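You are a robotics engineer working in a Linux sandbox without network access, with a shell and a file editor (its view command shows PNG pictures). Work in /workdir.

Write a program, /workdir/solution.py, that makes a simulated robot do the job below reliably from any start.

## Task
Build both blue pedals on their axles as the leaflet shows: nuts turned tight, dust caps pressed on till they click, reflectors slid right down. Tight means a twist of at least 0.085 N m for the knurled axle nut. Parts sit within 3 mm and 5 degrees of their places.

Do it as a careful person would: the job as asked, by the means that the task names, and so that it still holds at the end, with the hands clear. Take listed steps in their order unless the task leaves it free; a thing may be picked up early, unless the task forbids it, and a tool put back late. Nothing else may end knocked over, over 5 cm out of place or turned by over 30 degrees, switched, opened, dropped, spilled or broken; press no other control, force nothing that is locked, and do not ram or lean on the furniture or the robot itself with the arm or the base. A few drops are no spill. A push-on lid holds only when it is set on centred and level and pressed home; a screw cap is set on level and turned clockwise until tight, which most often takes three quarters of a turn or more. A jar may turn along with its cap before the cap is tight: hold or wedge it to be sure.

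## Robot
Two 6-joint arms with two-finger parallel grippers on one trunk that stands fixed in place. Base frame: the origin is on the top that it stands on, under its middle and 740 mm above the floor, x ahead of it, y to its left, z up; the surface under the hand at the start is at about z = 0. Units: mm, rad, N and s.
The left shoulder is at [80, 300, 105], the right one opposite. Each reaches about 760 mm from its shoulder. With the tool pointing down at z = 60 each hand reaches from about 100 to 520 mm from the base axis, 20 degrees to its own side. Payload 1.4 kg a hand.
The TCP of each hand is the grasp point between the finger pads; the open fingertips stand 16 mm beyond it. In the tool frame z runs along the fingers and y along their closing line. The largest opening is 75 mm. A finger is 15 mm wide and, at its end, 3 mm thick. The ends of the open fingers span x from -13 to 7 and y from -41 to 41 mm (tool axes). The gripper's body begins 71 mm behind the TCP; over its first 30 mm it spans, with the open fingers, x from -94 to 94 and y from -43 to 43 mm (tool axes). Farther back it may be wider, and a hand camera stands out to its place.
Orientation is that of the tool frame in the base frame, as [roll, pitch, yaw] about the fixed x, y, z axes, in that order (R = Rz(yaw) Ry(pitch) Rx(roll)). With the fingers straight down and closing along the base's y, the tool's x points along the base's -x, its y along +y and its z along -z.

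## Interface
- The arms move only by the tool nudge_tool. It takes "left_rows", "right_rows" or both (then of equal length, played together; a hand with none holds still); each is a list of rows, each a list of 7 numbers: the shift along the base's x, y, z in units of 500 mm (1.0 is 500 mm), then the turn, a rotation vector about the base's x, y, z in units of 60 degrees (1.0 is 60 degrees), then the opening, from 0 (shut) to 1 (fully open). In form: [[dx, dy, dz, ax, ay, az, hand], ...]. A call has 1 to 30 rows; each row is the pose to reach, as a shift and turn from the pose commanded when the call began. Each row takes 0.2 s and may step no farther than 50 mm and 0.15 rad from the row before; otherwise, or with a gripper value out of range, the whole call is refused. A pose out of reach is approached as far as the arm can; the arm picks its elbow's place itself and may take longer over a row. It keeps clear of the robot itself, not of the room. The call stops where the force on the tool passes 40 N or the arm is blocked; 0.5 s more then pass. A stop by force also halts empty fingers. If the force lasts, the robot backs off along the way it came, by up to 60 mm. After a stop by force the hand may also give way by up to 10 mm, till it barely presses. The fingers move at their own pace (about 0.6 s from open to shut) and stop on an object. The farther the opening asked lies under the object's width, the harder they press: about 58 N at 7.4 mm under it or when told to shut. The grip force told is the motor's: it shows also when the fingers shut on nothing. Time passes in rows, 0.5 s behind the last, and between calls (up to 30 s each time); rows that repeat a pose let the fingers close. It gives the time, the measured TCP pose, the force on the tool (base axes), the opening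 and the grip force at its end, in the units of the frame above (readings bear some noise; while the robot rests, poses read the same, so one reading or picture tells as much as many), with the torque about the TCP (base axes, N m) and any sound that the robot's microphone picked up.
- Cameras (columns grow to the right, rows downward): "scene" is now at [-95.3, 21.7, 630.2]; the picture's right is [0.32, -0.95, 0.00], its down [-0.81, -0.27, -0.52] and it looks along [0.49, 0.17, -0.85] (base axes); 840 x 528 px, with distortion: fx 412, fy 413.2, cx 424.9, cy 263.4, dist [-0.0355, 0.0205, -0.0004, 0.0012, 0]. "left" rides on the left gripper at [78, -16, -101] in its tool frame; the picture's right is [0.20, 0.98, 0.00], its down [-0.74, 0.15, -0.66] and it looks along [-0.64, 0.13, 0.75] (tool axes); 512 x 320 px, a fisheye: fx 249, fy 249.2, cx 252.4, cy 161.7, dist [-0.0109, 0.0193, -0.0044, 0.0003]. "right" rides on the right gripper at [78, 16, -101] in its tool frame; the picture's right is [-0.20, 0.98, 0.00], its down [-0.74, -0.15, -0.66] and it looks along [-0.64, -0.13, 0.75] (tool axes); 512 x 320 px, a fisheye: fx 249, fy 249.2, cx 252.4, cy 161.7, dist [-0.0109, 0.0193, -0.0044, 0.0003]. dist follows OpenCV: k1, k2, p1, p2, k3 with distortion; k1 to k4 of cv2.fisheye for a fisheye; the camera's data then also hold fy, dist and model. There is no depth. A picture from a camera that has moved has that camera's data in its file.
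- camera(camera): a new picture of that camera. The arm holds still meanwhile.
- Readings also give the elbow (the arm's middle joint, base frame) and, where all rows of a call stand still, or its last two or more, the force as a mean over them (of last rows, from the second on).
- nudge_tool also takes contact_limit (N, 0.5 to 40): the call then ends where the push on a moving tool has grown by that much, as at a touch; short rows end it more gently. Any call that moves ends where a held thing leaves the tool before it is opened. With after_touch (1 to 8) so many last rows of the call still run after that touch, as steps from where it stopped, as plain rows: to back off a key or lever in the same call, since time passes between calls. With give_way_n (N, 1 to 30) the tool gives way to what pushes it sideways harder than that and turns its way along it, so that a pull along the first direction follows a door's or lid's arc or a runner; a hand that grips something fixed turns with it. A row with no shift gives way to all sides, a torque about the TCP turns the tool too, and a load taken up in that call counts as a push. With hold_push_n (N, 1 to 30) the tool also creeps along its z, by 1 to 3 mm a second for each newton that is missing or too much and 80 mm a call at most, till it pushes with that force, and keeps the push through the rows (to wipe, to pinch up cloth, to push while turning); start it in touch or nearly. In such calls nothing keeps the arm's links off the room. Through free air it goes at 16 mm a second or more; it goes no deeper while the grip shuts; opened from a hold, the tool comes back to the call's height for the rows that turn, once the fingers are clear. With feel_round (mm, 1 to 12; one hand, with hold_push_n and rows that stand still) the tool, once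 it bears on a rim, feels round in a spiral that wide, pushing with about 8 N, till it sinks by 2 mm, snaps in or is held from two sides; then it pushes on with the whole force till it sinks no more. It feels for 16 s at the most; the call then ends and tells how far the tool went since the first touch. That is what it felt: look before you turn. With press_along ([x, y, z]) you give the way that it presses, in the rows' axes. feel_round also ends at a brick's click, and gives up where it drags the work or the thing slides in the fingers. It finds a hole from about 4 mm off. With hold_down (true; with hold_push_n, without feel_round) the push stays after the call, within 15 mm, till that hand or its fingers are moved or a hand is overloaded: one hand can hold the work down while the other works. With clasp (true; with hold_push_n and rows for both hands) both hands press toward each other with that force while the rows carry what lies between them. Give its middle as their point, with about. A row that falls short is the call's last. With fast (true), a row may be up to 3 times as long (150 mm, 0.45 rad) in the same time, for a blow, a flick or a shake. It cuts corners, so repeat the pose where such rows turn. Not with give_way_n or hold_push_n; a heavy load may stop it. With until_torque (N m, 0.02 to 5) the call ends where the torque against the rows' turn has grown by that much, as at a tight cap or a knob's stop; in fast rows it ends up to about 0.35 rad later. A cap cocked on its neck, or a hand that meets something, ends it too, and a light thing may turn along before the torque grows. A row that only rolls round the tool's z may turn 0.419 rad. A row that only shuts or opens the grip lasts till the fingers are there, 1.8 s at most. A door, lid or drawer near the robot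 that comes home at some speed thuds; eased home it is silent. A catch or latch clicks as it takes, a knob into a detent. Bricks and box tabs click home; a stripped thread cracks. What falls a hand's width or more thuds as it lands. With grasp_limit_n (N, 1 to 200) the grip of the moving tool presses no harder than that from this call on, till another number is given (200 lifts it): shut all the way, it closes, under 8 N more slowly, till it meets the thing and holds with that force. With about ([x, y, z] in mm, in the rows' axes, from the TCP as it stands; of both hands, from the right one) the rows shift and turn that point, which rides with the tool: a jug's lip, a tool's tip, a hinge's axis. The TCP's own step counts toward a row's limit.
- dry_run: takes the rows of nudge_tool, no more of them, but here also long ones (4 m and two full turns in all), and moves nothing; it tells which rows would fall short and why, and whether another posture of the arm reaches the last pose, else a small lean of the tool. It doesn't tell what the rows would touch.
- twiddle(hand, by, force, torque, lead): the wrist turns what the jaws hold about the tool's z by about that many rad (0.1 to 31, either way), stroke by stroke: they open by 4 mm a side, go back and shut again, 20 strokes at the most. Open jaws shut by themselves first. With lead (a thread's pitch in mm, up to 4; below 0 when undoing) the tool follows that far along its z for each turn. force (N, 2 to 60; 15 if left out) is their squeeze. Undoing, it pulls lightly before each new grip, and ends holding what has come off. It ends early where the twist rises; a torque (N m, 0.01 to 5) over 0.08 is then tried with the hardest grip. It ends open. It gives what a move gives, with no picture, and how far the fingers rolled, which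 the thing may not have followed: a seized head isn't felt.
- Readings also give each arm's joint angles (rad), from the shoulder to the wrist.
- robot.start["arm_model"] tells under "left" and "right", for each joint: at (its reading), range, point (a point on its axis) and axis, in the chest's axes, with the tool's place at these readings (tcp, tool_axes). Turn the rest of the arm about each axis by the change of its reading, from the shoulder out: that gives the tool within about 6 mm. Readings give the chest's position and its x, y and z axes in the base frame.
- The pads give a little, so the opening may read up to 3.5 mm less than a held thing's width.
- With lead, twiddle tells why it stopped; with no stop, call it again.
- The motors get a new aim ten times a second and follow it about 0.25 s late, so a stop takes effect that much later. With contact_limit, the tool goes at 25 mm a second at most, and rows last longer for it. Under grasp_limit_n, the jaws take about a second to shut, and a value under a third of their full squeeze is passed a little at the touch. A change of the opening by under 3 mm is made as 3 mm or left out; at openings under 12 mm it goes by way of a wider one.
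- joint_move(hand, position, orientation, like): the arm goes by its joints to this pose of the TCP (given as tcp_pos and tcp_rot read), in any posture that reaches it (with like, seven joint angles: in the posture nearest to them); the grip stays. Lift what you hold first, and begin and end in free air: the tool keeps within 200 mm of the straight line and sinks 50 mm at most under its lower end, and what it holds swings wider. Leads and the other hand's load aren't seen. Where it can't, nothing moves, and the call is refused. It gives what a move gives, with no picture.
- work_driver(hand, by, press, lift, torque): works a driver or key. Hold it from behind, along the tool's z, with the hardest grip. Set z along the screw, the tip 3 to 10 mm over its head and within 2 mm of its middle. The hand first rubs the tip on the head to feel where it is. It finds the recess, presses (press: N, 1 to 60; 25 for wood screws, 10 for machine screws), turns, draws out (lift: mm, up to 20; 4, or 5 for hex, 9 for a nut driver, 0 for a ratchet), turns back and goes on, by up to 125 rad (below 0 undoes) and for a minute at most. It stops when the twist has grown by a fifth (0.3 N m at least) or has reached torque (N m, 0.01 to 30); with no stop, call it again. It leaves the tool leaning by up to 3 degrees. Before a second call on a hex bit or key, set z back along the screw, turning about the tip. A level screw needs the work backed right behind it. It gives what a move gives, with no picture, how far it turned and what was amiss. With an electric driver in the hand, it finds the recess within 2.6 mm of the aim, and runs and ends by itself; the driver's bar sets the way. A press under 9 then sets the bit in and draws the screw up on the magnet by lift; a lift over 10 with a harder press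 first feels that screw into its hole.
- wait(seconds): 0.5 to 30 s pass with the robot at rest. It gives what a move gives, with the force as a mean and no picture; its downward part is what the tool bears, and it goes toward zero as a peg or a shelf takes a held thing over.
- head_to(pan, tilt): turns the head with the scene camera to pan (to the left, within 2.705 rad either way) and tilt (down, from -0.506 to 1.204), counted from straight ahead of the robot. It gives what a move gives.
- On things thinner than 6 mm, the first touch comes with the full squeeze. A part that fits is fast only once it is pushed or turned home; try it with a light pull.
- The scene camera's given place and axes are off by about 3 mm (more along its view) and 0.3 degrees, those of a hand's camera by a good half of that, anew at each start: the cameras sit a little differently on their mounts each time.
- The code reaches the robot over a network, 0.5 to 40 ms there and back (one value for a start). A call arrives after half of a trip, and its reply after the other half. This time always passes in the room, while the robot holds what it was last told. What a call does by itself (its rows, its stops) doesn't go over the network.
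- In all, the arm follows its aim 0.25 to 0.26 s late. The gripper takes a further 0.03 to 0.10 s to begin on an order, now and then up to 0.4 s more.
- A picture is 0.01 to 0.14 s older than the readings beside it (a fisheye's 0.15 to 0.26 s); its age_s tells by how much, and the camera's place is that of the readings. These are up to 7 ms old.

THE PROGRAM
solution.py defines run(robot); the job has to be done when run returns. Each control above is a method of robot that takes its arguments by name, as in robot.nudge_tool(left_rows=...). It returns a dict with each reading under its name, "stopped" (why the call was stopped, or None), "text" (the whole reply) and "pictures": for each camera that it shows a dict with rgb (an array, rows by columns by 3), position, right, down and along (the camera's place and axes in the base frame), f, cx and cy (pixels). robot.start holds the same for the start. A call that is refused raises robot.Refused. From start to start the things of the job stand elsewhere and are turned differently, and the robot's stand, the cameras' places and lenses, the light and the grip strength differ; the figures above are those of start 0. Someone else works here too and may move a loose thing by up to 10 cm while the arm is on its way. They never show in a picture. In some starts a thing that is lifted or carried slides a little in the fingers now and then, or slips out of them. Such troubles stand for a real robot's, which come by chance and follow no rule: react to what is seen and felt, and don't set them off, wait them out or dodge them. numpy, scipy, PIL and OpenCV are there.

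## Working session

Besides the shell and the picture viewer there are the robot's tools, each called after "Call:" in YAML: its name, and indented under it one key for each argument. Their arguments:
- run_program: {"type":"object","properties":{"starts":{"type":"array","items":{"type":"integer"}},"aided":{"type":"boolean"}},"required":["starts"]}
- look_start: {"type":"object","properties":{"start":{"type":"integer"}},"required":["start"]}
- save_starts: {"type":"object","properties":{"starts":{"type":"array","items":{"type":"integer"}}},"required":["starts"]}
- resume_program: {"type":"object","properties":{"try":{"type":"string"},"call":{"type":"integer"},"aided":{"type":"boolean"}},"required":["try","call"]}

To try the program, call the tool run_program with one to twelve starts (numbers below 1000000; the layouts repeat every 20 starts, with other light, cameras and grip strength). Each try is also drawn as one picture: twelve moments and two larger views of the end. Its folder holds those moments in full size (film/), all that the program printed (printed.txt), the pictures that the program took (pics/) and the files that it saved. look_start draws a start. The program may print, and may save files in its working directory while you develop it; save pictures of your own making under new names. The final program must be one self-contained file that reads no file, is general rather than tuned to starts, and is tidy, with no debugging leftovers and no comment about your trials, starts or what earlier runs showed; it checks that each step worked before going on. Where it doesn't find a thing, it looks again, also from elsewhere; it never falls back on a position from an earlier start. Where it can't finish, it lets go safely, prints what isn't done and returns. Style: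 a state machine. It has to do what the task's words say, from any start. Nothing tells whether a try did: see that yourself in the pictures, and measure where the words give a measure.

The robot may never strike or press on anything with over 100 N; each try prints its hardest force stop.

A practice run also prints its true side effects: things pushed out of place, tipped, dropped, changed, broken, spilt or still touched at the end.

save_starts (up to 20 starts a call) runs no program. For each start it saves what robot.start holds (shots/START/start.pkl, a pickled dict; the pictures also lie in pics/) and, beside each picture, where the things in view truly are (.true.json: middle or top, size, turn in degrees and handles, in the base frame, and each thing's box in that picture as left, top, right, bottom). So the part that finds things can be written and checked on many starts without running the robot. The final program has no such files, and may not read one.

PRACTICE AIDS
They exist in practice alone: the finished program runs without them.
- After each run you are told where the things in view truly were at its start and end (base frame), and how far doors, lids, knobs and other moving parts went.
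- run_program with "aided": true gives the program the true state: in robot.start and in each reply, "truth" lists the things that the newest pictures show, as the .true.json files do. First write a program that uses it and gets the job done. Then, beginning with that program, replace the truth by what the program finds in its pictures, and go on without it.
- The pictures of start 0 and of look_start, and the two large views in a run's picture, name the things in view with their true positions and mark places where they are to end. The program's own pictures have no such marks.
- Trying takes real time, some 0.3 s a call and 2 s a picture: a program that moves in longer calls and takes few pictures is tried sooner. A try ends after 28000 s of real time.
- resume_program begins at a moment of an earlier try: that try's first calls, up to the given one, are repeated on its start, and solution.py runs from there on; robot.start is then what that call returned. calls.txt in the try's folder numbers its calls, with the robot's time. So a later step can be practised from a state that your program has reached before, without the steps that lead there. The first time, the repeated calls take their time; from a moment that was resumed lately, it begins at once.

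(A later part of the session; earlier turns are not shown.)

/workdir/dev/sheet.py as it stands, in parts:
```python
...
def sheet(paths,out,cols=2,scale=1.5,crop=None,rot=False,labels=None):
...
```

```bash
cd /workdir && cat src/d_world.py dev/shapes0.py dev/lib.py; cat dev/dims.json; cat dev/dims_new.json
```

```text
# ---------------------------------------------------------------- what is known of the room

class Thing:
    """A shape at a pose on its carrier: the table (None), a hand (its side) or another thing."""

    def __init__(self, kind, shape, base, carrier=None):
        self.kind, self.shape, self.base, self.carrier = kind, shape, base, carrier


class Edges:
    """Edge samples of several things in one picture."""

    def __init__(self, table):
        self.points, self.tangents, self.weights = table[:, :3], table[:, 3:6], table[:, 6]
        self.channels, self.kinds, self.owners = table[:, 7:].astype(int).T
        self.count = len(table)

    def values(self, picture, pixels, blur=0.0):
        """Each sample's own channel at its row of pixels."""
        values = np.zeros(pixels.shape[:2], np.float32)
        for index, channel in enumerate(Picture.CHANNELS):
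            chosen = self.channels == index
            if chosen.any():
                values[chosen] = sampled(picture.plane(channel, blur), pixels[chosen])
        return values

    def responses(self, step, stripe):
        kinds = self.kinds[:, None]
        return np.select([kinds == STRIPE, kinds == CHANGES], [stripe, 0.7 * np.abs(step)], kinds * step)


class World:
    """One Gaussian estimate of the arms' errors, the cameras' mounts and the things' poses."""

    ARM_ERRORS = {"zero": ([0.0] * 6, [0.02, 0.015, 0.025, 0.04, 0.035, 0.04]),
                  "flex": ([0, 0.0008, 0.002, 0.003, 0, 0], [1e-6, 0.0005, 0.001, 0.003, 1e-6, 1e-6]),
                  "play": ([0.4, 0.06, 0.03, 0.05, 0.14, 0.1], [0.15, 0.03, 0.03, 0.04, 0.06, 0.06]),
                  "foot": ([5.0, 0, -2, 0, -0.01, 0], [6, 4, 4, 0.008, 0.012, 0.001]),
                  "mount": ([0.0] * 6, [1.8, 1.8, 1.8, 0.003, 0.003, 0.003]),
                  "slack": ([0.0] * 6, [0.0012, 0.0007, 0.0008, 0.0012, 0.0012, 0.0012])}
    CONTRAST = 22.0

    def __init__(self, start):
        self.arms = {side: Arm(start, side) for side in SIDES}
        self.x, self.covariance, self.blocks = np.zeros(0), np.zeros((0, 0)), {}
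        self.things, self.mounts, self.fingers, self.table_colours = [], {}, {}, {}
        self.forget("scene", [3, 3, 4, 0.005, 0.005, 0.005])
        for side, arm in self.arms.items():
            for name, (mean, spread) in self.ARM_ERRORS.items():
                self.forget((side, name), spread, mean)
            self.mounts[side] = inverse(arm.pose(arm.q)) @ Picture(side, start["pictures"][side]).told
            self.fingers[side] = [Thing("finger", FINGERS[sign], frame(), side) for sign in (-1, 1)]

    # ---- the estimate

    def forget(self, key, spread, mean=0.0):
        """Start a block of six unknowns afresh."""
        if key not in self.blocks:
            self.blocks[key] = np.arange(6) + len(self.x)
            self.x, self.covariance = np.pad(self.x, (0, 6)), np.pad(self.covariance, (0, 6))
        block = self.blocks[key]
        self.x[block] = mean
        self.covariance[block], self.covariance[:, block] = 0, 0
        self.covariance[block, block] = np.square(spread) + 1e-12

    def loosen(self, key, spread):
        block = self.blocks[key]
        self.covariance[block, block] += np.square(spread)

    def moved(self, side, turned):
        """The small errors of the joints change as these turn."""
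        block, spread = self.blocks[side, "slack"], np.array(self.ARM_ERRORS["slack"][1])
        kept = np.exp(-np.minimum(np.abs(turned) / 0.03, 0.12) - np.abs(turned).max() / 0.4)
        self.x[block] *= kept
        self.covariance[block] *= kept[:, None]
        self.covariance[:, block] *= kept
        self.loosen((side, "slack"), spread * np.sqrt(1 - kept ** 2))

    def put(self, thing, base, spread, carrier=None):
        thing.base, thing.carrier = base, carrier
        self.forget(thing, spread)
        if thing not in self.things:
            self.things.append(thing)
        return thing

    def hand_over(self, thing, carrier, spread):
        """Let another carrier take a thing where it is."""
        self.put(thing, inverse(self.pose(carrier)) @ self.pose(thing), spread, carrier)

    # ---- poses

    def foot(self, side, x):
        place = self.arms[side].foot
        return frame(place) @ nudged(x[self.blocks[side, "foot"]]) @ frame(-place)

    def joint_errors(self, side, q, lag, x):
        zero, flex, play, slack = (x[self.blocks[side, name]] for name in ("zero", "flex", "play", "slack"))
        return zero + slack + flex * self.arms[side].weight_torque(q) + play * np.clip(lag, -Arm.FRICTION, Arm.FRICTION)

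    def tool_at(self, side, q, lag=0.0, x=None):
        """True pose of the tool at these joint readings."""
        x = self.x if x is None else x
        return self.foot(side, x) @ self.arms[side].pose(q + self.joint_errors(side, q, lag, x))

    def joints_for(self, side, goal, seed=None):
        """Joint readings at which the tool truly has this pose, or None."""
        q = self.arms[side].joints_for(inverse(self.foot(side, self.x)) @ goal, seed)
        return None if q is None else q - self.joint_errors(side, q, 0.0, self.x)

    def pose(self, what, x=None):
        """Pose of the table (None), a hand, a thing or the camera that took a picture."""
        x = self.x if x is None else x
        if what is None:
            return frame()
        if isinstance(what, str):
            return self.tool_at(what, self.arms[what].q, self.arms[what].lag, x)
        if isinstance(what, Thing):
            own = nudged(x[self.blocks[what]]) if what in self.blocks else frame()
            return self.pose(what.carrier, x) @ what.base @ own
        if what.name == "scene":
            return what.told @ nudged(x[self.blocks["scene"]])
        return self.pose(what.name, x) @ self.mount(what.name, x)

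    def mount(self, side, x=None):
        return self.mounts[side] @ nudged((self.x if x is None else x)[self.blocks[side, "mount"]])

    def slopes(self, what, known):
        """How the pose of something shifts and turns with each unknown."""
        if what in known:
            return known[what]
        slopes, pose = np.zeros((6, len(self.x))), self.pose(what)
        keys, carrier = [], None
        if isinstance(what, str):
            keys = [(what, name) for name in self.ARM_ERRORS if name != "mount"]
        elif isinstance(what, Thing):
            keys, carrier = [what] * (what in self.blocks), what.carrier
        elif what is not None:
            keys, carrier = (["scene"], None) if what.name == "scene" else ([(what.name, "mount")], what.name)
        if carrier is not None:
            slopes += self.slopes(carrier, known)
            slopes[:3] += np.cross(slopes[3:].T, pose[:3, 3] - self.pose(carrier)[:3, 3]).T
        for index in (index for key in keys for index in self.blocks[key]):
            x = self.x.copy()
            x[index] += 1e-6
            other = self.pose(what, x)
            spin = other[:3, :3] @ pose[:3, :3].T
            slopes[:, index] = np.r_[other[:3, 3] - pose[:3, 3], spin[2, 1], spin[0, 2], spin[1, 0]] * 1e6
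        known[what] = slopes
        return slopes

    # ---- seeing

    def picture(self, name, data):
        picture = Picture(name, data)
        for side in SIDES:
            for finger, sign in zip(self.fingers[side], (-1, 1)):
                finger.base = frame((0, sign * self.arms[side].width / 2, 0))
        grid = np.mgrid[150:500:14, -250:330:14, 0:1].reshape(3, -1).T
        camera = self.pose(picture)
        pixels = picture.pixels(carry(inverse(camera), grid))
        pixels = pixels[picture.shows(pixels, 20)]
        pixels = pixels[np.isinf(self.depth(picture, picture.rays(pixels), self.x))]
        if len(pixels) > 150:
            self.table_colours[name] = np.median(sampled(picture.rgb, pixels[None])[0], axis=0)
        picture.balance(self.table_colours.get(name, Picture.TABLE))
        return picture

    def depth(self, picture, rays, x):
        """How far rays of a camera go till they meet a known thing."""
        camera, depth = self.pose(picture, x), np.full(len(rays), np.inf)
        for thing in self.things + self.fingers.get(picture.name, []):
            view = inverse(self.pose(thing, x)) @ camera
            depth = np.minimum(depth, thing.shape.hit(view[:3, 3], rays @ view[:3, :3].T))
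        return depth

    @staticmethod
    def projected(picture, view, points, tangents):
        """Pixels of edge points, and the way in across each edge."""
        pixels = picture.pixels(carry(view, points))
        along = unit(picture.pixels(carry(view, points + 0.05 * tangents)) - pixels)
        return pixels, np.c_[along[:, 1], -along[:, 0]]

    def edges(self, picture, things, x):
        """The edge samples that a picture should show of these things."""
        tables, rays, needs = [np.zeros((0, 10))], [np.zeros((0, 3, 3))], [np.zeros((0, 3))]
        probes = np.array([-2.2, 0.35, 2.2, -0.35])[:, None]
        for owner, thing in enumerate(things):
            shape, view = thing.shape, inverse(self.pose(picture, x)) @ self.pose(thing, x)
            eye = inverse(view)[:3, 3]
            groups = [(np.vstack([solid.trace(eye) for solid in solids]), channel, kind, solids)
                      for solids, channel, kind in shape.outlines]
            groups += [(loop[unit(eye - loop[:, :3])[:, 2] > 0.2], channel, kind, None)
                       for loop, channel, kind in shape.marks]
            for table, channel, kind, solids in groups:
                pixels, inward = self.projected(picture, view, table[:, :3], table[:, 3:6])
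                shown = picture.shows(pixels)
                table, pixels, inward = table[shown], pixels[shown], inward[shown]
                fan = picture.rays((pixels[:, None] + probes * inward[:, None]).reshape(-1, 2))
                far = np.linalg.norm(table[:, :3] - eye, axis=1)
                need, fan = far[:, None] * [0.96, 0.985, 0.96], fan.reshape(-1, 4, 3)
                if solids:
                    own = shape.hit(eye, fan.reshape(-1, 3) @ view[:3, :3], solids).reshape(-1, 4)
                    flip = np.isfinite(own[:, 0])
                    table[flip, 3:6] *= -1
                    own[flip], fan[flip] = own[flip][:, [2, 3, 0, 1]], fan[flip][:, [2, 3, 0, 1]]
                    need[:, 1:] = own[:, 1:3] - 0.5
                    rim = (np.isfinite(own) == [False, True, True, False]).all(1)
                    table, fan, need = table[rim], fan[rim], need[rim]
                labels = (list(Picture.CHANNELS).index(channel), kind, owner)
                tables.append(np.c_[table, np.tile(labels, (len(table), 1))])
                rays.append(fan[:, :3])
                needs.append(need)
        depth = self.depth(picture, np.vstack(rays).reshape(-1, 3), x).reshape(-1, 3)
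        return Edges(np.vstack(tables)[(depth > np.vstack(needs)).all(1)])

    def linearised(self, picture, things, edges, x, known):
        """Pixels of edge samples, the way in, their range, and their slopes by each unknown."""
        camera = self.pose(picture, x)
        pixels, inward = np.zeros((2, edges.count, 2))
        ranges, slopes = np.zeros(edges.count), np.zeros((edges.count, 2, len(x)))
        for owner, thing in enumerate(things):
            own, pose = edges.owners == owner, self.pose(thing, x)
            pixels[own], inward[own] = self.projected(picture, inverse(camera) @ pose,
                                                      edges.points[own], edges.tangents[own])
            points = carry(pose, edges.points[own])
            ranges[own] = np.linalg.norm(points - camera[:3, 3], axis=1)
            gradient = np.stack([picture.pixels(carry(inverse(camera), points + step)) - pixels[own]
                                 for step in np.eye(3) * 0.01], axis=2) * 100
            for what, origin, sign in ((thing, pose[:3, 3], 1), (picture, camera[:3, 3], -1)):
                lever = np.cross((points - origin)[:, None], gradient)
                slopes[own] += sign * np.concatenate([gradient, lever], axis=2) @ self.slopes(what, known)
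        return pixels, inward, ranges, slopes

    def search(self, picture, edges, pixels, inward, slopes):
        """The likeliest of many random tries, from coarse to fine, in units of the spread."""
        share = edges.weights / edges.weights.sum()
        _, sizes, modes = np.linalg.svd((slopes * np.sqrt(share)[:, None, None]).reshape(-1, slopes.shape[2]),
                                        full_matrices=False)
        sizes, modes = sizes[:8], modes[:8]
        if sizes[0] < 1.0:
            return np.zeros(slopes.shape[2])
        random, shifts = np.random.default_rng(0), (slopes @ modes.T).astype(np.float32)
        blur, best, spread = max(1.0, sizes[0] / 3.5), np.zeros((1, len(sizes))), np.full(len(sizes), 1.3)
        for _ in range(3 + 2 * int(np.log2(blur) + 0.7)):
            tries = np.vstack([best, best[random.integers(len(best), size=700)]
                               + random.normal(size=(700, len(sizes))) * spread * (sizes > blur / 5)])
            places = pixels[:, None] + (shifts @ tries.T.astype(np.float32)).transpose(0, 2, 1)
            outer, middle, inner = (edges.values(picture, places + step * (blur + 0.5) * inward[:, None],
                                                 round(blur * 0.8, 1)) for step in (-1, 0, 1))
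            fits = edges.responses(inner - outer, 3 * (2 * middle - inner - outer)) / self.CONTRAST
            scores = 2.5 * edges.weights @ np.tanh(np.maximum(fits, -0.3)) - (tries ** 2).sum(1) / 2
            best = tries[np.argsort(-scores)[:12]]
            spread, blur = np.minimum(0.6, 0.8 * blur / (sizes + 1e-9)), max(1.0, blur / 1.5)
        return best[0] @ modes

    def offsets(self, picture, edges, pixels, inward, reach):
        """How far in from each sample the picture has its edge, and how plainly."""
        steps = np.arange(-reach - 3, reach + 3.1, 0.5)
        line = pixels[:, None] + steps[:, None] * inward[:, None]
        along = (inward[:, ::-1] * [1, -1])[:, None]
        profile = sum(edges.values(picture, line + side * along) for side in (-1, 0, 1)) / 3
        response = edges.responses(6 * gaussian_filter1d(profile, 1.3, order=1),
                                   -30 * gaussian_filter1d(profile, 2.0, order=2)) / self.CONTRAST
        before, here, after = response[:, 5:-7], response[:, 6:-6], response[:, 7:-5]
        merit = np.where((here > before) & (here >= after), np.tanh(here / 1.5), 0)
        peak = np.arange(edges.count), (merit * np.exp(-(steps[6:-6] / reach) ** 2)).argmax(1)
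        bend = np.minimum(before + after - 2 * here, -1e-6)
        offsets = (steps[6:-6] + 0.25 * (before - after) / bend)[peak]
        return np.clip(offsets, -reach, reach), np.clip(2.2 * merit[peak] - 0.25, 0, 1)

    def fit(self, picture, things):
        """Fit things to a picture: the estimate, its covariance, and each thing's match and evidence."""
        root, known = np.linalg.cholesky(self.covariance), {}
        z, information = np.zeros(len(self.x)), np.eye(len(self.x))
        match, evidence = np.zeros((2, len(things)))
        for reach in (None, 3.5, 2.5, 2.0):
            x = self.x + root @ z
            if reach != 2.0:
                edges = self.edges(picture, things, x)
            if edges.count < 4:
                return self.x, self.covariance, match * 0, evidence * 0
            pixels, inward, ranges, slopes = self.linearised(picture, things, edges, x, known)
            if reach is None:
                z = self.search(picture, edges, pixels, inward, slopes @ root)
                continue
            offsets, plain = self.offsets(picture, edges, pixels, inward, reach)
            rows = np.einsum("ij,ijk->ik", inward, slopes) @ root
            noise = np.hypot(0.25, 0.15 * picture.focal[0] / ranges)
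            targets, misses = offsets + rows @ z, offsets
            for scale in (reach, reach / 2, reach / 3.5):
                weights = edges.weights * plain / noise ** 2 / (1 + (misses / scale) ** 2) ** 2
                information = np.eye(len(z)) + rows.T @ (rows * weights[:, None])
                z = np.linalg.solve(information, rows.T @ (weights * targets))
                misses = targets - rows @ z
            evidence = np.bincount(edges.owners, edges.weights, len(things))
            hits = edges.weights * plain * np.exp(-(misses / (2.5 * noise)) ** 2)
            match = np.bincount(edges.owners, hits, len(things)) / (evidence + 1e-9)
        covariance = root @ np.linalg.solve(information, root.T)
        return self.x + root @ z, (covariance + covariance.T) / 2, match, evidence

    def observe(self, picture, things, least=0.45):
        """Take in what a picture shows of things; tells how well each one matched."""
        x, covariance, match, evidence = self.fit(picture, things)
        good = [thing for thing, value in zip(things, match) if value > least]
        if good and (evidence[match <= least] > 0).any():
            x, covariance, _, _ = self.fit(picture, good)
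        if good:
            self.x, self.covariance = x, covariance
        return dict(zip(things, zip(match, evidence)))
def make_shapes(d):
    S={}
    def finger(sg):
        m=lambda pts:Hull([(x,sg*y,z) for x,y,z in pts])
        n=7; rings=[(16,d['f_x0'],d['f_t0']),(6,d['f_x1'],d['f_t1']),(-10,d['f_x2'],d['f_t2']),(-48,-53,23.5)]
        hs=[m([(x,y,z) for z,far,t in rings[i:i+2] for x in(n,far) for y in(0,t)]) for i in range(3)]
        root=Box(-20,sg*11,60,30,-75,-48); rack=Box(-20,-sg*10,62,65,-75,-61)
        return Shape(hs+[root,rack],[(hs[:2],'wood',FALLS)])
    S['finger-1']=finger(-1); S['finger1']=finger(1)
    H=d['j_h']; A=d['j_a']
    collars=[Rod(s*A,0,d['j_cd'],H,d['j_ch']) for s in(-1,1)]
    shafts=[Rod(s*A,0,d['j_sd'],d['j_ch'],d['j_sh']) for s in(-1,1)]
    tips=[Rod(s*A,0,d['j_td'],d['j_sh'],d['j_th']) for s in(-1,1)]
    posts=[Box(s*d['j_px'],t*d['j_py'],d['j_pl'],d['j_pw'],H,d['j_ph']) for s in(-1,1) for t in(-1,1)]
    screws=np.vstack([circle(s*d['j_sx'],t*d['j_sy'],H+d['j_sz'],d['j_sr']) for s in(-1,0,1) for t in(-1,1)]); screws[:,6]*=.5
    S['jig']=Shape([Box(0,0,d['j_l'],d['j_w'],0,H)]+collars+shafts+tips+posts,[(collars,'wood',FALLS),(tips,'wood',CHANGES)],
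       [(rectangle(0,0,H,d['j_l'],d['j_w']),'wood',RISES),(screws,'blue',RISES)]+[(rectangle(*p.middle[:2],d['j_ph'],d['j_pl'],d['j_pw']),'wood',RISES) for p in posts])
    S['rack']=Shape([Box(0,0,d['r_l'],d['r_w'],0,d['r_h']),Box(0,0,d['r_bl'],d['r_bw'],0,d['r_bh'])]+[Rod(x,0,17,0,13) for x in(-165,-110,110,165)],[],
       [(rectangle(0,0,d['r_h'],d['r_l'],d['r_w']),'wood',RISES),(rectangle(0,0,d['r_bh'],d['r_bl'],d['r_bw']),'wood',RISES)])
    b=Box(0,0,d['o_l'],d['o_w'],0,d['o_h']); S['reflector']=Shape([b],[([b],'orange',RISES)],[(rectangle(0,0,d['o_h'],d['o_l'],d['o_w']),'wood',RISES)])
    for k,D,h in(('red',22,8),('green',19,7)):
        S[k]=Shape([Rod(0,0,D,0,h)],[],[(circle(0,0,d[k+'_z'],d[k+'_r']),k,STRIPE),(circle(0,0,d[k+'_bz'],d[k+'_b']),'light',FALLS)])
    r=Rod(0,0,d['n_d'],0,d['n_h']); S['nut']=Shape([r],[],[(circle(0,0,d['n_h'],d['n_d']/2),'blue',RISES),(circle(0,0,d['n_bz'],d['n_b']),'light',FALLS)])
    r=[Rod(0,0,d['c_d'],0,d['c_h1']),Rod(0,0,d['c_d2'],d['c_h1'],d['c_h'])]; S['cap']=Shape(r,[(r,'wood',FALLS)])
    so=[Rod(0,0,d['b_d1'],0,d['b_z1']),Rod(0,0,d['b_d2'],d['b_z1'],d['b_z2']),Rod(0,0,d['b_d3'],d['b_z2'],d['b_h']),
        Box(0,0,d['b_ci']*2,d['b_bw'],d['b_l0'],d['b_l1']),Box(0,0,d['b_ci']*2,d['b_bw'],d['b_u0'],d['b_u1'])]
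    so+=[Box(s*(d['b_ci']+d['b_co'])/2,0,d['b_co']-d['b_ci'],d['b_cw'],d['b_c0'],d['b_c1']) for s in(-1,1)]
    S['body']=Shape(so,[(so,'blue',RISES)],[(circle(0,0,d['b_bz'],d['b_br']),'light',FALLS)]+[(rectangle(s*d['b_sx'],0,d['b_c1'],d['b_sl'],d['b_sw']),'light',FALLS) for s in(-1,1)])
    return S
DIMS=dict(f_x0=-3.4,f_t0=2.6,f_x1=-13,f_t1=4.6,f_x2=-24.5,f_t2=6.6,
 j_h=19,j_a=70,j_cd=16.5,j_ch=32,j_sd=12,j_sh=107,j_td=8,j_th=128,j_px=108,j_py=17.5,j_pl=12,j_pw=6,j_ph=47,j_sx=121,j_sy=23,j_sz=.5,j_sr=4,j_l=260,j_w=64,
 r_l=370,r_w=36,r_h=4,r_bl=150,r_bw=36,r_bh=24,o_l=7,o_w=16,o_h=64,red_z=8,red_r=8.6,red_b=6.3,red_bz=8,green_z=7,green_r=6.9,green_b=4.3,green_bz=7,
 n_d=18,n_h=11,n_b=4.5,n_bz=11,c_d=27,c_h1=19.5,c_d2=24.5,c_h=21,
 b_d1=30,b_z1=12,b_d2=22,b_z2=67,b_d3=27,b_h=78,b_ci=31,b_co=43.5,b_bw=15.5,b_l0=2,b_l1=12,b_u0=55,b_u1=65,b_cw=23,b_c0=0,b_c1=66,b_bz=75.5,b_br=6.6,b_sx=38,b_sl=8,b_sw=17)
import os,json
if os.path.exists('/workdir/dev/dims.json'): DIMS.update(json.load(open('/workdir/dev/dims.json')))
SHAPES=make_shapes(DIMS); FINGERS={s:SHAPES[f'finger{s}'] for s in(-1,1)}
import pickle,sys,time
for f in('src/a_base.py','src/b_picture.py','dev/shapes0.py','src/d_world.py'): exec(compile(open('/workdir/'+f).read(),f,'exec'))
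sys.path.insert(0,'/workdir/dev'); from sheet import sheet
np.set_printoptions(precision=2, suppress=True, linewidth=200)
def overlay(w,pic,things,scale=2,crop=None,x=None):
    x=w.x if x is None else x
    im=(255*np.clip(pic.rgb[:,:,::-1]/255,0,1)**.8).astype(np.uint8); o=np.zeros(2)
    if crop is not None:
        x0,y0,x1,y1=[int(v) for v in crop]; im=cv2.copyMakeBorder(im,200,200,200,200,0)[y0+200:y1+200,x0+200:x1+200]; o=np.array([x0,y0])
    im=cv2.resize(im,None,fx=scale,fy=scale,interpolation=cv2.INTER_CUBIC)
    E=w.edges(pic,things,x)
    if E.count:
        px,inw,_,_=w.linearised(pic,things,E,x,{}); off,pl=w.offsets(pic,E,px,inw,2.5)
        for p,d,s in zip(px,off,pl):
            c=(0,255,0) if abs(d)<.7 and s>.4 else (0,255,255) if s>.4 else (0,0,255)
            cv2.circle(im,tuple((((p-o+.5)*scale-.5)*16).astype(int).tolist()),14,c,-1,cv2.LINE_AA,4)
    return im
{"j_h": 19.427449169929666, "j_a": 70.2265693333755, "j_cd": 14.916190649214878, "j_ch": 30.672793205892376, "j_sd": 12.0, "j_sh": 105.83872041323971, "j_td": 7.769925712173892, "j_th": 128.01141704848087, "j_px": 107.23872204646933, "j_py": 18.323933594517314, "j_pl": 12.0811336319409, "j_pw": 5.545783088810646, "j_ph": 49.86033341046735, "j_sx": 121.19108471708645, "j_sy": 22.920617213969205, "j_sz": 0.948170326291007, "j_sr": 3.727635136035728, "j_l": 259.83894431484055, "j_w": 63.66049075668353, "r_l": 370.08807633893434, "r_w": 35.69546784441419, "r_h": 4.953266959184872, "r_bl": 150.17956482201123, "r_bw": 36.05446846741929, "r_bh": 23.677013608637633, "o_l": 6.990260246540069, "o_w": 15.62067128380644, "o_h": 62.863536255149754, "red_z": 7.894328089862762, "red_r": 8.49504225604744, "red_b": 6.153571002053197, "red_bz": 7.284008714721891, "green_z": 7.021345051877547, "green_r": 6.629142200471128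, "green_b": 4.096705796079039, "green_bz": 6.08963100279731, "n_d": 16.86811345220419, "n_h": 10.205197737117397, "n_b": 3.6857191523717048, "n_bz": 9.94240040458126, "c_d": 26.313928845592354, "c_h1": 19.171478690272078, "c_d2": 25.5527786044127, "c_h": 19.4492602426846, "b_d1": 27.990552331305974, "b_z1": 10.515353768066282, "b_d2": 19.619888708244492, "b_z2": 70.1168066311738, "b_d3": 26.316621871115963, "b_h": 77.94507287272059, "b_ci": 30.36130566832249, "b_co": 43.00496337600841, "b_bw": 15.616464231062944, "b_l0": 0.7349724255173417, "b_l1": 7.672145255997074, "b_u0": 56.57924683331918, "b_u1": 63.93886194733067, "b_cw": 23.726627535921523, "b_c0": 0.855381285381788, "b_c1": 64.12181806429162, "b_bz": 75.38630236424201, "b_br": 5.723066024812047, "b_sx": 37.21192244882868, "b_sl": 8.040950023392858, "b_sw": 16.7125509809934}{"f_x0": -3.561756304269857, "f_t0": 2.72673429201607, "f_x1": -12.994912488182923, "f_t1": 4.550741575162316, "f_x2": -25.12297073596993, "f_t2": 7.370948663828861, "j_h": 19.427449169929666, "j_a": 70.2265693333755, "j_cd": 14.916190649214878, "j_ch": 30.672793205892376, "j_sd": 12.0, "j_sh": 105.83872041323971, "j_td": 7.769925712173892, "j_th": 128.01141704848087, "j_px": 107.23872204646933, "j_py": 18.323933594517314, "j_pl": 12.0811336319409, "j_pw": 5.545783088810646, "j_ph": 49.86033341046735, "j_sx": 121.19108471708645, "j_sy": 22.920617213969205, "j_sz": 0.948170326291007, "j_sr": 3.727635136035728, "j_l": 259.83894431484055, "j_w": 63.66049075668353, "r_l": 370.08807633893434, "r_w": 35.69546784441419, "r_h": 4.953266959184872, "r_bl": 150.17956482201123, "r_bw": 36.05446846741929, "r_bh": 23.677013608637633, "o_l": 6.990260246540069, "o_w": 15.62067128380644, "o_h": 62.863536255149754, "red_z": 7.894328089862762, "red_r": 8.49504225604744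, "red_b": 6.153571002053197, "red_bz": 7.284008714721891, "green_z": 7.021345051877547, "green_r": 6.629142200471128, "green_b": 4.096705796079039, "green_bz": 6.08963100279731, "n_d": 16.86811345220419, "n_h": 10.205197737117397, "n_b": 3.6857191523717048, "n_bz": 9.94240040458126, "c_d": 26.313928845592354, "c_h1": 19.171478690272078, "c_d2": 25.5527786044127, "c_h": 19.4492602426846, "b_d1": 27.990552331305974, "b_z1": 10.515353768066282, "b_d2": 19.619888708244492, "b_z2": 70.1168066311738, "b_d3": 26.316621871115963, "b_h": 77.94507287272059, "b_ci": 30.36130566832249, "b_co": 43.00496337600841, "b_bw": 15.616464231062944, "b_l0": 0.7349724255173417, "b_l1": 7.672145255997074, "b_u0": 56.57924683331918, "b_u1": 63.93886194733067, "b_cw": 23.726627535921523, "b_c0": 0.855381285381788, "b_c1": 64.12181806429162, "b_bz": 75.38630236424201, "b_br": 5.723066024812047, "b_sx": 37.21192244882868, "b_sl": 8.040950023392858, "b_sw": 16.7125509809934}
```

```bash
cd /workdir && cat dev/xl.py dev/e5.py dev/fake.py dev/sheet.py dev/fitdims.py; cat shots/0/pics/000_scene.true.json | head -c 5000; ls runs/008_start0 runs/008_start0/*| head -60
```

```text
import pickle
np.set_printoptions(precision=2, suppress=True, linewidth=200)
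rad=np.radians
class X:
    def __init__(s,robot):
        s.r=robot; s.A={h:Arm(robot.start,h) for h in SIDES}; s.log=[dict(tag='start',rep=robot.start)]
    def keep(s,tag,rep,**kw):
        if 'left_tcp_pos' in rep:
            for a in s.A.values(): a.read(rep)
        s.log.append(dict(tag=tag,rep=rep,q={h:a.q.copy() for h,a in s.A.items()},c={h:a.command.copy() for h,a in s.A.items()},w={h:a.width for h,a in s.A.items()},**kw)); return rep
    def jm(s,h,T):
        a=s.A[h]; r=s.r.joint_move(hand=h,position=T[:3,3].tolist(),orientation=Rotation.from_matrix(T[:3,:3]).as_euler('xyz').tolist())
        a.command=a.joints_for(T); return s.keep('jm',r)
    def play(s,h,cmds,op=None,tag='play',**kw):
        a=s.A[h]
        if op is not None: a.opening=op
        r=s.r.nudge_tool(**{h+'_rows':a.rows(cmds,[a.opening]*len(cmds))}); a.command=np.array(cmds[-1]); s.keep(tag,r,h=h,**kw)
        if r['stopped']: print('STOP',r['stopped'])
        return r
    def toq(s,h,q,n=1,hold=3,**kw):
        a=s.A[h]; d=difference(a.pose(q),a.pose(a.command))
        n=int(max(n,np.ceil(np.linalg.norm(d[:3])/30),np.ceil(np.linalg.norm(d[3:])/0.1)))
        return s.play(h,[a.command+(q-a.command)*(i+1)/n for i in range(n)]+[q]*hold,**kw)
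    def pic(s,c,tag=''): return s.keep('pic',s.r.camera(camera=c),cam=c,note=tag)['pictures'][c]
def run(robot):
    x=X(robot)
    try: main(robot,x)
    finally: pickle.dump(x.log,open('log.pkl','wb'))
def main(robot,x):
    def polar(h,heading,r,z,lean,roll=0):
        a=x.A[h]; return a.joints_for(frame((a.foot[0]+r*np.cos(rad(heading)),a.foot[1]+r*np.sin(rad(heading)),z),tool_axes(rad(heading),rad(lean),rad(roll))))
    for h,sg in(('left',1),('right',-1)):
        x.jm(h,frame((390,292*sg,165),tool_axes(0,rad(12))))
        x.toq(h,polar(h,0,290,215,18),hold=0); x.toq(h,polar(h,20*sg,270,215,18),hold=0)
    x.keep('head',robot.head_to(pan=0.0,tilt=1.0)); x.keep('w',robot.wait(seconds=0.5)); x.pic('scene')
    for h,sg in(('left',1),('right',-1)):
        for hd,r,z,ln,roll in((-25,290,210,15,-25),(-45,340,200,15,35),(-55,300,205,12,-40),(-25,380,200,22,-55)):
            q=polar(h,hd*sg,r,z,ln,roll*sg); assert x.A[h].room(q)>0.02,(h,hd,q)
            x.toq(h,q); x.pic(h)
        x.toq(h,polar(h,20*sg,270,215,18),hold=0)
import pickle,sys,numpy as np
g={}; exec(open('solution.py').read(),g)
class Fake:
    start=pickle.load(open('shots/0/start.pkl','rb'))
    def nudge_tool(s,**k):
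        for key in('left_rows','right_rows'):
            if key in k:
                R=np.array([[0]*7]+k[key]); d=np.diff(R,axis=0); assert len(k[key])<=30 and np.linalg.norm(d[:,:3],axis=1).max()*500<50 and np.linalg.norm(d[:,3:6],axis=1).max()*1.047<.15,k
        return s.start|{'stopped':None}
    def __getattr__(s,n): return lambda **k: s.start|{'stopped':None}
import os; os.chdir('/tmp'); g['run'](Fake()); print('ok')
import sys, cv2, numpy as np
def sheet(paths,out,cols=2,scale=1.5,crop=None,rot=False,labels=None):
    ims=[]
    for i,p in enumerate(paths):
        im=cv2.imread(p) if isinstance(p,str) else p
        if crop: im=im[crop[1]:crop[3],crop[0]:crop[2]]
        if rot: im=im[::-1,::-1]
        im=cv2.resize(np.ascontiguousarray(im),None,fx=scale,fy=scale,interpolation=cv2.INTER_CUBIC)
        t=labels[i] if labels else (p.split('/')[-1][:-4] if isinstance(p,str) else str(i))
        cv2.putText(im,t,(4,14),0,0.5,(0,255,255),1,cv2.LINE_AA)
        ims.append(im)
    H=max(i.shape[0] for i in ims); W=max(i.shape[1] for i in ims)
    ims=[cv2.copyMakeBorder(i,0,H-i.shape[0],0,W-i.shape[1],0) for i in ims]
    while len(ims)%cols: ims.append(np.zeros_like(ims[0]))
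    cv2.imwrite(out,np.vstack([np.hstack(ims[i:i+cols]) for i in range(0,len(ims),cols)]))
from lib import *
import sfm
L,V=sfm.views('runs/006_start0'); R,p,X,cnt,good=pickle.load(open('runs/006_start0/ba3.pkl','rb'))
w=World(L[0]['rep']); rad=np.radians; FREE=[3,3,.01,1e-4,1e-4,.03]
add=lambda k,base,sp=FREE,c=None:w.put(Thing(k,SHAPES[k],None),base,sp,c)
jig=add('jig',upright(385,60,0,rad(90))); rack=add('rack',upright(254.6,17,0,rad(89.5)))
sm=[.4,.4,.01,.005,.005,.02]
for x in(-54,-18,18,54): add('reflector',upright(x,0,5),sm,rack)
for k,x in(('red',110),('green',165)):
    for s in(-1,1): add(k,upright(s*x,0,13),[.5,.5,.01,1e-4,1e-4,1e-4],rack)
for k,x,y,a in(('body',165,217,153),('body',258,-205,177),('nut',448,201,0),('nut',427,-150,0),('cap',286,262,0),('cap',476,-131,0)): add(k,upright(x,y,0,rad(a)))
pics=[]
for i,v in enumerate(V):
    if cnt[i]<200: continue
    w.arms[v['h']].read(v['r']); pic=w.picture(v['h'],v['c']); pic.name='scene'; pic.told=frame(p[i],R[i]); pic.h=v['h']; pics.append(pic)
w.forget('scene',[1e-4]*6)
def hold(pic):
    w.fingers['scene']=[Thing('finger',FINGERS[s],pic.told@inverse(w.mounts[pic.h])@frame((0,s*37.5,0))) for s in(-1,1)]
def raw(shape,eye): return np.vstack([s.trace(eye) for so,_,_ in shape.outlines for s in so]+[m[0] for m in shape.marks])[:,:3]
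if __name__=='__main__':
  names=[n for n in DIMS if not n.startswith('f_')]; d0=dict(DIMS); pre=dict(jig='j_',rack='r_',reflector='o_',red='red_',green='green_',nut='n_',cap='c_',body='b_')
  fixed=sys.argv[1].split(',') if len(sys.argv)>1 else []
  P0=w.covariance.copy(); nx=len(w.x); cam=np.zeros((len(pics),6))
  for it,reach in enumerate((3.5,3,2.5,2,2)):
    S=make_shapes(DIMS); S2={n:make_shapes({**DIMS,n:DIMS[n]+.003}) for n in names}
    for t in w.things: t.shape=S[t.kind]
    n=nx+len(names); Hs=np.zeros((n,n)); g=np.zeros(n); per=[]; st={}
    for ip,pic in enumerate(pics):
        hold(pic); E=w.edges(pic,w.things,w.x); px,inw,rg,sl=w.linearised(pic,w.things,E,w.x,{}); off,pl=w.offsets(pic,E,px,inw,reach)
        A=np.c_[np.einsum('ij,ijk->ik',inw,sl),np.zeros((E.count,len(names)))]
        for o,t in enumerate(w.things):
            m=E.owners==o
            if not m.any(): continue
            view=inverse(pic.told)@w.pose(t); eye=inverse(view)[:3,3]; r0=raw(t.shape,eye)
            idx=np.linalg.norm(E.points[m][:,None]-r0[None],axis=2).argmin(1)
            for j,nm in enumerate(names):
                if nm.startswith(pre[t.kind]):
                    r1=raw(S2[nm][t.kind],eye)
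                    if len(r1)==len(r0) and np.abs(r1-r0).max()<.02: A[m,nx+j]=((pic.pixels(carry(view,r1[idx]))-px[m])*inw[m]).sum(1)/.003
            st.setdefault(t.kind,[]).append(np.c_[off[m],pl[m]])
        W=E.weights*pl/np.hypot(.3,.1*249/rg)**2/(1+(off/(reach/3))**2)**2
        b=w.blocks['scene']; C=A[:,b].copy(); A[:,b]=0; pr=np.diag(1/np.array([.3,.3,.3,.001,.001,.001])**2)
        Hc=np.linalg.inv(C.T@(C*W[:,None])+pr); B=A.T@(C*W[:,None]); gc=C.T@(W*off)-pr@cam[ip]
        Hs+=A.T@(A*W[:,None])-B@Hc@B.T; g+=A.T@(W*off)-B@Hc@gc; per.append((Hc,B,gc))
    pr=np.r_[1/np.diag(P0),[1e6 if k in fixed else 1/1.0**2 for k in names]]; cur=np.r_[w.x,[DIMS[k]-d0[k] for k in names]]; cur[:78]=0
    Cv=np.linalg.inv(Hs+np.diag(pr)); dx=Cv@(g-pr*cur); w.x[78:]+=dx[78:nx]
    for j,k in enumerate(names): DIMS[k]+=dx[nx+j]
    for ip,(Hc,B,gc) in enumerate(per): c=Hc@(gc-B.T@dx); cam[ip]+=c; pics[ip].told=pics[ip].told@nudged(c)
    print(it,{k:(round(float(np.median(np.abs(np.vstack(v)[:,0]))),2),round(float(np.vstack(v)[:,1].mean()),2)) for k,v in st.items()})
  print(', '.join('%s %.2f%s'%(k,DIMS[k],'?' if Cv[nx+j,nx+j]>.3**2 else '') for j,k in enumerate(names)))
  for t in w.things: print(t.kind,(t.base@nudged(w.x[w.blocks[t]]))[:2,3],round(np.degrees(yaw_of(w.pose(t))),1),end='; ')
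  json.dump(DIMS,open('dev/dims_new.json','w')); pickle.dump((w.x,[q.told for q in pics]),open('dev/fitted.pkl','wb'))
  ims=[]
  for i in(5,52): hold(pics[i]); ims.append(overlay(w,pics[i],w.things+w.fingers['scene'],3)[::-1,::-1][300:])
  sheet(ims,'v/a.png',1,1)
{"time_s": 0.0, "things": [{"name": "large red bearing", "centre": [256.0, 127.0, 17.0], "size": [22.0, 22.0, 8.0], "yaw": -90.0, "tilt": 0, "foot_top_z": [13.0, 21.0], "box": [422, 261, 436, 273]}, {"name": "pedal body", "centre": [165.0, 217.0, 39.0], "size": [87.0, 30.0, 78.0], "yaw": 153.0, "tilt": 0, "foot_top_z": [0.0, 78.0], "box": [330, 262, 385, 322]}, {"name": "small green bearing", "centre": [256.0, 182.0, 17.0], "size": [19.0, 19.0, 7.0], "yaw": -90.0, "tilt": 0, "foot_top_z": [13.0, 20.0], "box": [394, 253, 405, 264]}, {"name": "pedal reflector", "centre": [255.0, 71.0, 37.0], "size": [7.0, 16.0, 64.0], "yaw": -90.0, "tilt": 0, "foot_top_z": [5.0, 69.0], "box": [457, 257, 466, 279]}, {"name": "pedal reflector", "centre": [255.0, 35.0, 37.0], "size": [7.0, 16.0, 64.0], "yaw": -90.0, "tilt": 0, "foot_top_z": [5.0, 69.0], "box": [478, 263, 488, 286]}, {"name": "large red bearing", "centre": [254.0, -93.0, 17.0], "size": [22.0, 22.0, 8.0], "yaw": -90.0, "tilt": 0, "foot_top_z": [13.0, 21.0], "box": [548, 298, 563, 312]}, {"name": "pedal body", "centre": [258.0, -205.0, 39.0], "size": [87.0, 30.0, 78.0], "yaw": 177.0, "tilt": 0, "foot_top_z": [0.0, 78.0], "box": [609, 285, 651, 353]}, {"name": "small green bearing", "centre": [253.0, -148.0, 17.0], "size": [19.0, 19.0, 7.0], "yaw": -90.0, "tilt": 0, "foot_top_z": [13.0, 20.0], "box": [582, 309, 595, 321]}, {"name": "pedal reflector", "centre": [255.0, -1.0, 37.0], "size": [7.0, 16.0, 64.0], "yaw": -90.0, "tilt": 0, "foot_top_z": [5.0, 69.0], "box": [498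, 269, 509, 292]}, {"name": "pedal reflector", "centre": [254.0, -37.0, 37.0], "size": [7.0, 16.0, 64.0], "yaw": -90.0, "tilt": 0, "foot_top_z": [5.0, 69.0], "box": [519, 276, 531, 298]}, {"name": "knurled axle nut", "centre": [448.0, 201.0, 6.0], "size": [18.0, 18.0, 11.0], "yaw": 96.0, "tilt": 0, "foot_top_z": [0.0, 11.0], "box": [420, 177, 429, 187]}, {"name": "pedal dust cap", "centre": [286.0, 262.0, 11.0], "size": [27.0, 27.0, 21.0], "yaw": 53.0, "tilt": 0, "foot_top_z": [0.0, 21.0], "box": [356, 227, 372, 244]}, {"name": "knurled axle nut", "centre": [427.0, -150.0, 6.0], "size": [18.0, 18.0, 11.0], "yaw": 131.0, "tilt": 0, "foot_top_z": [0.0, 11.0], "box": [594, 231, 605, 242]}, {"name": "pedal dust cap", "centre": [476.0, -131.0, 11.0], "size": [27.0, 27.0, 21.0], "yaw": 128.0, "tilt": 0, "foot_top_z": [0.0, 21.0], "box": [584, 204, 601, 221]}, {"name": "arbor spacer", "centre": [425.0, -300.0, 6.0], "size": [24.0, 24.0, 12.0], "yaw": -90.0, "tilt": 0, "foot_top_z": [0.0, 12.0], "box": [674, 253, 691, 267]}, {"name": "arbor spacer", "centre": [315.0, -400.0, 77.0], "size": [24.0, 24.0, 12.0], "yaw": -90.0, "tilt": 0, "foot_top_z": [71.0, 83.0], "box": [766, 303, 789, 321]}]}runs/008_start0/calls.txt
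runs/008_start0/film.png
runs/008_start0/log.pkl
runs/008_start0/printed.txt
runs/008_start0/solution.py

runs/008_start0:
calls.txt
film
film.png
log.pkl
pics
printed.txt
solution.py

runs/008_start0/film:
00_0s.png
01_5s.png
02_5s.png
03_9s.png
04_16s.png
05_22s.png
06_22s.png
07_27s.png
08_35s.png
09_40s.png
10_40s.png
11_40s.png

runs/008_start0/pics:
000_left.json
000_left.png
000_right.json
000_right.png
000_scene.json
000_scene.png
010_scene.json
010_scene.png
012_left.json
012_left.png
015_left.json
015_left.png
017_left.json
017_left.png
020_left.json
020_left.png
024_right.json
024_right.png
026_right.json
026_right.png
029_right.json
029_right.png
031_right.json
031_right.png
```

View /workdir/start0/pics/000_scene.png

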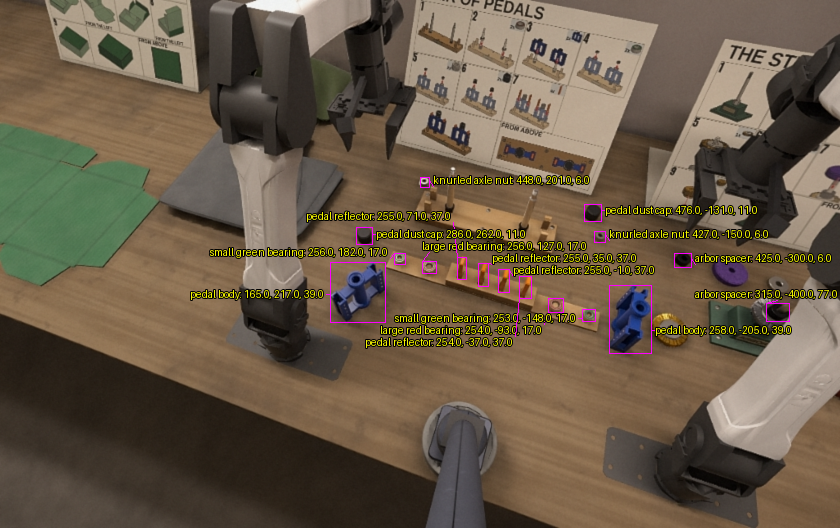

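```bash
cd /workdir && python3 - <<'E'
import sys; sys.path.insert(0,'dev')
from sheet import sheet
import glob
sheet([glob.glob(f'data/s{i}/pics/010_scene.png')[0] for i in (0,2,5,7,11,16)],'v/a.png',2,1.5,crop=(160,90,700,400))
sheet(sorted(glob.glob('data/s2/pics/0[1-3]?_[lr]*.png')),'v/b.png',3,1.0,rot=True)
E
```

```text
(no output)
```

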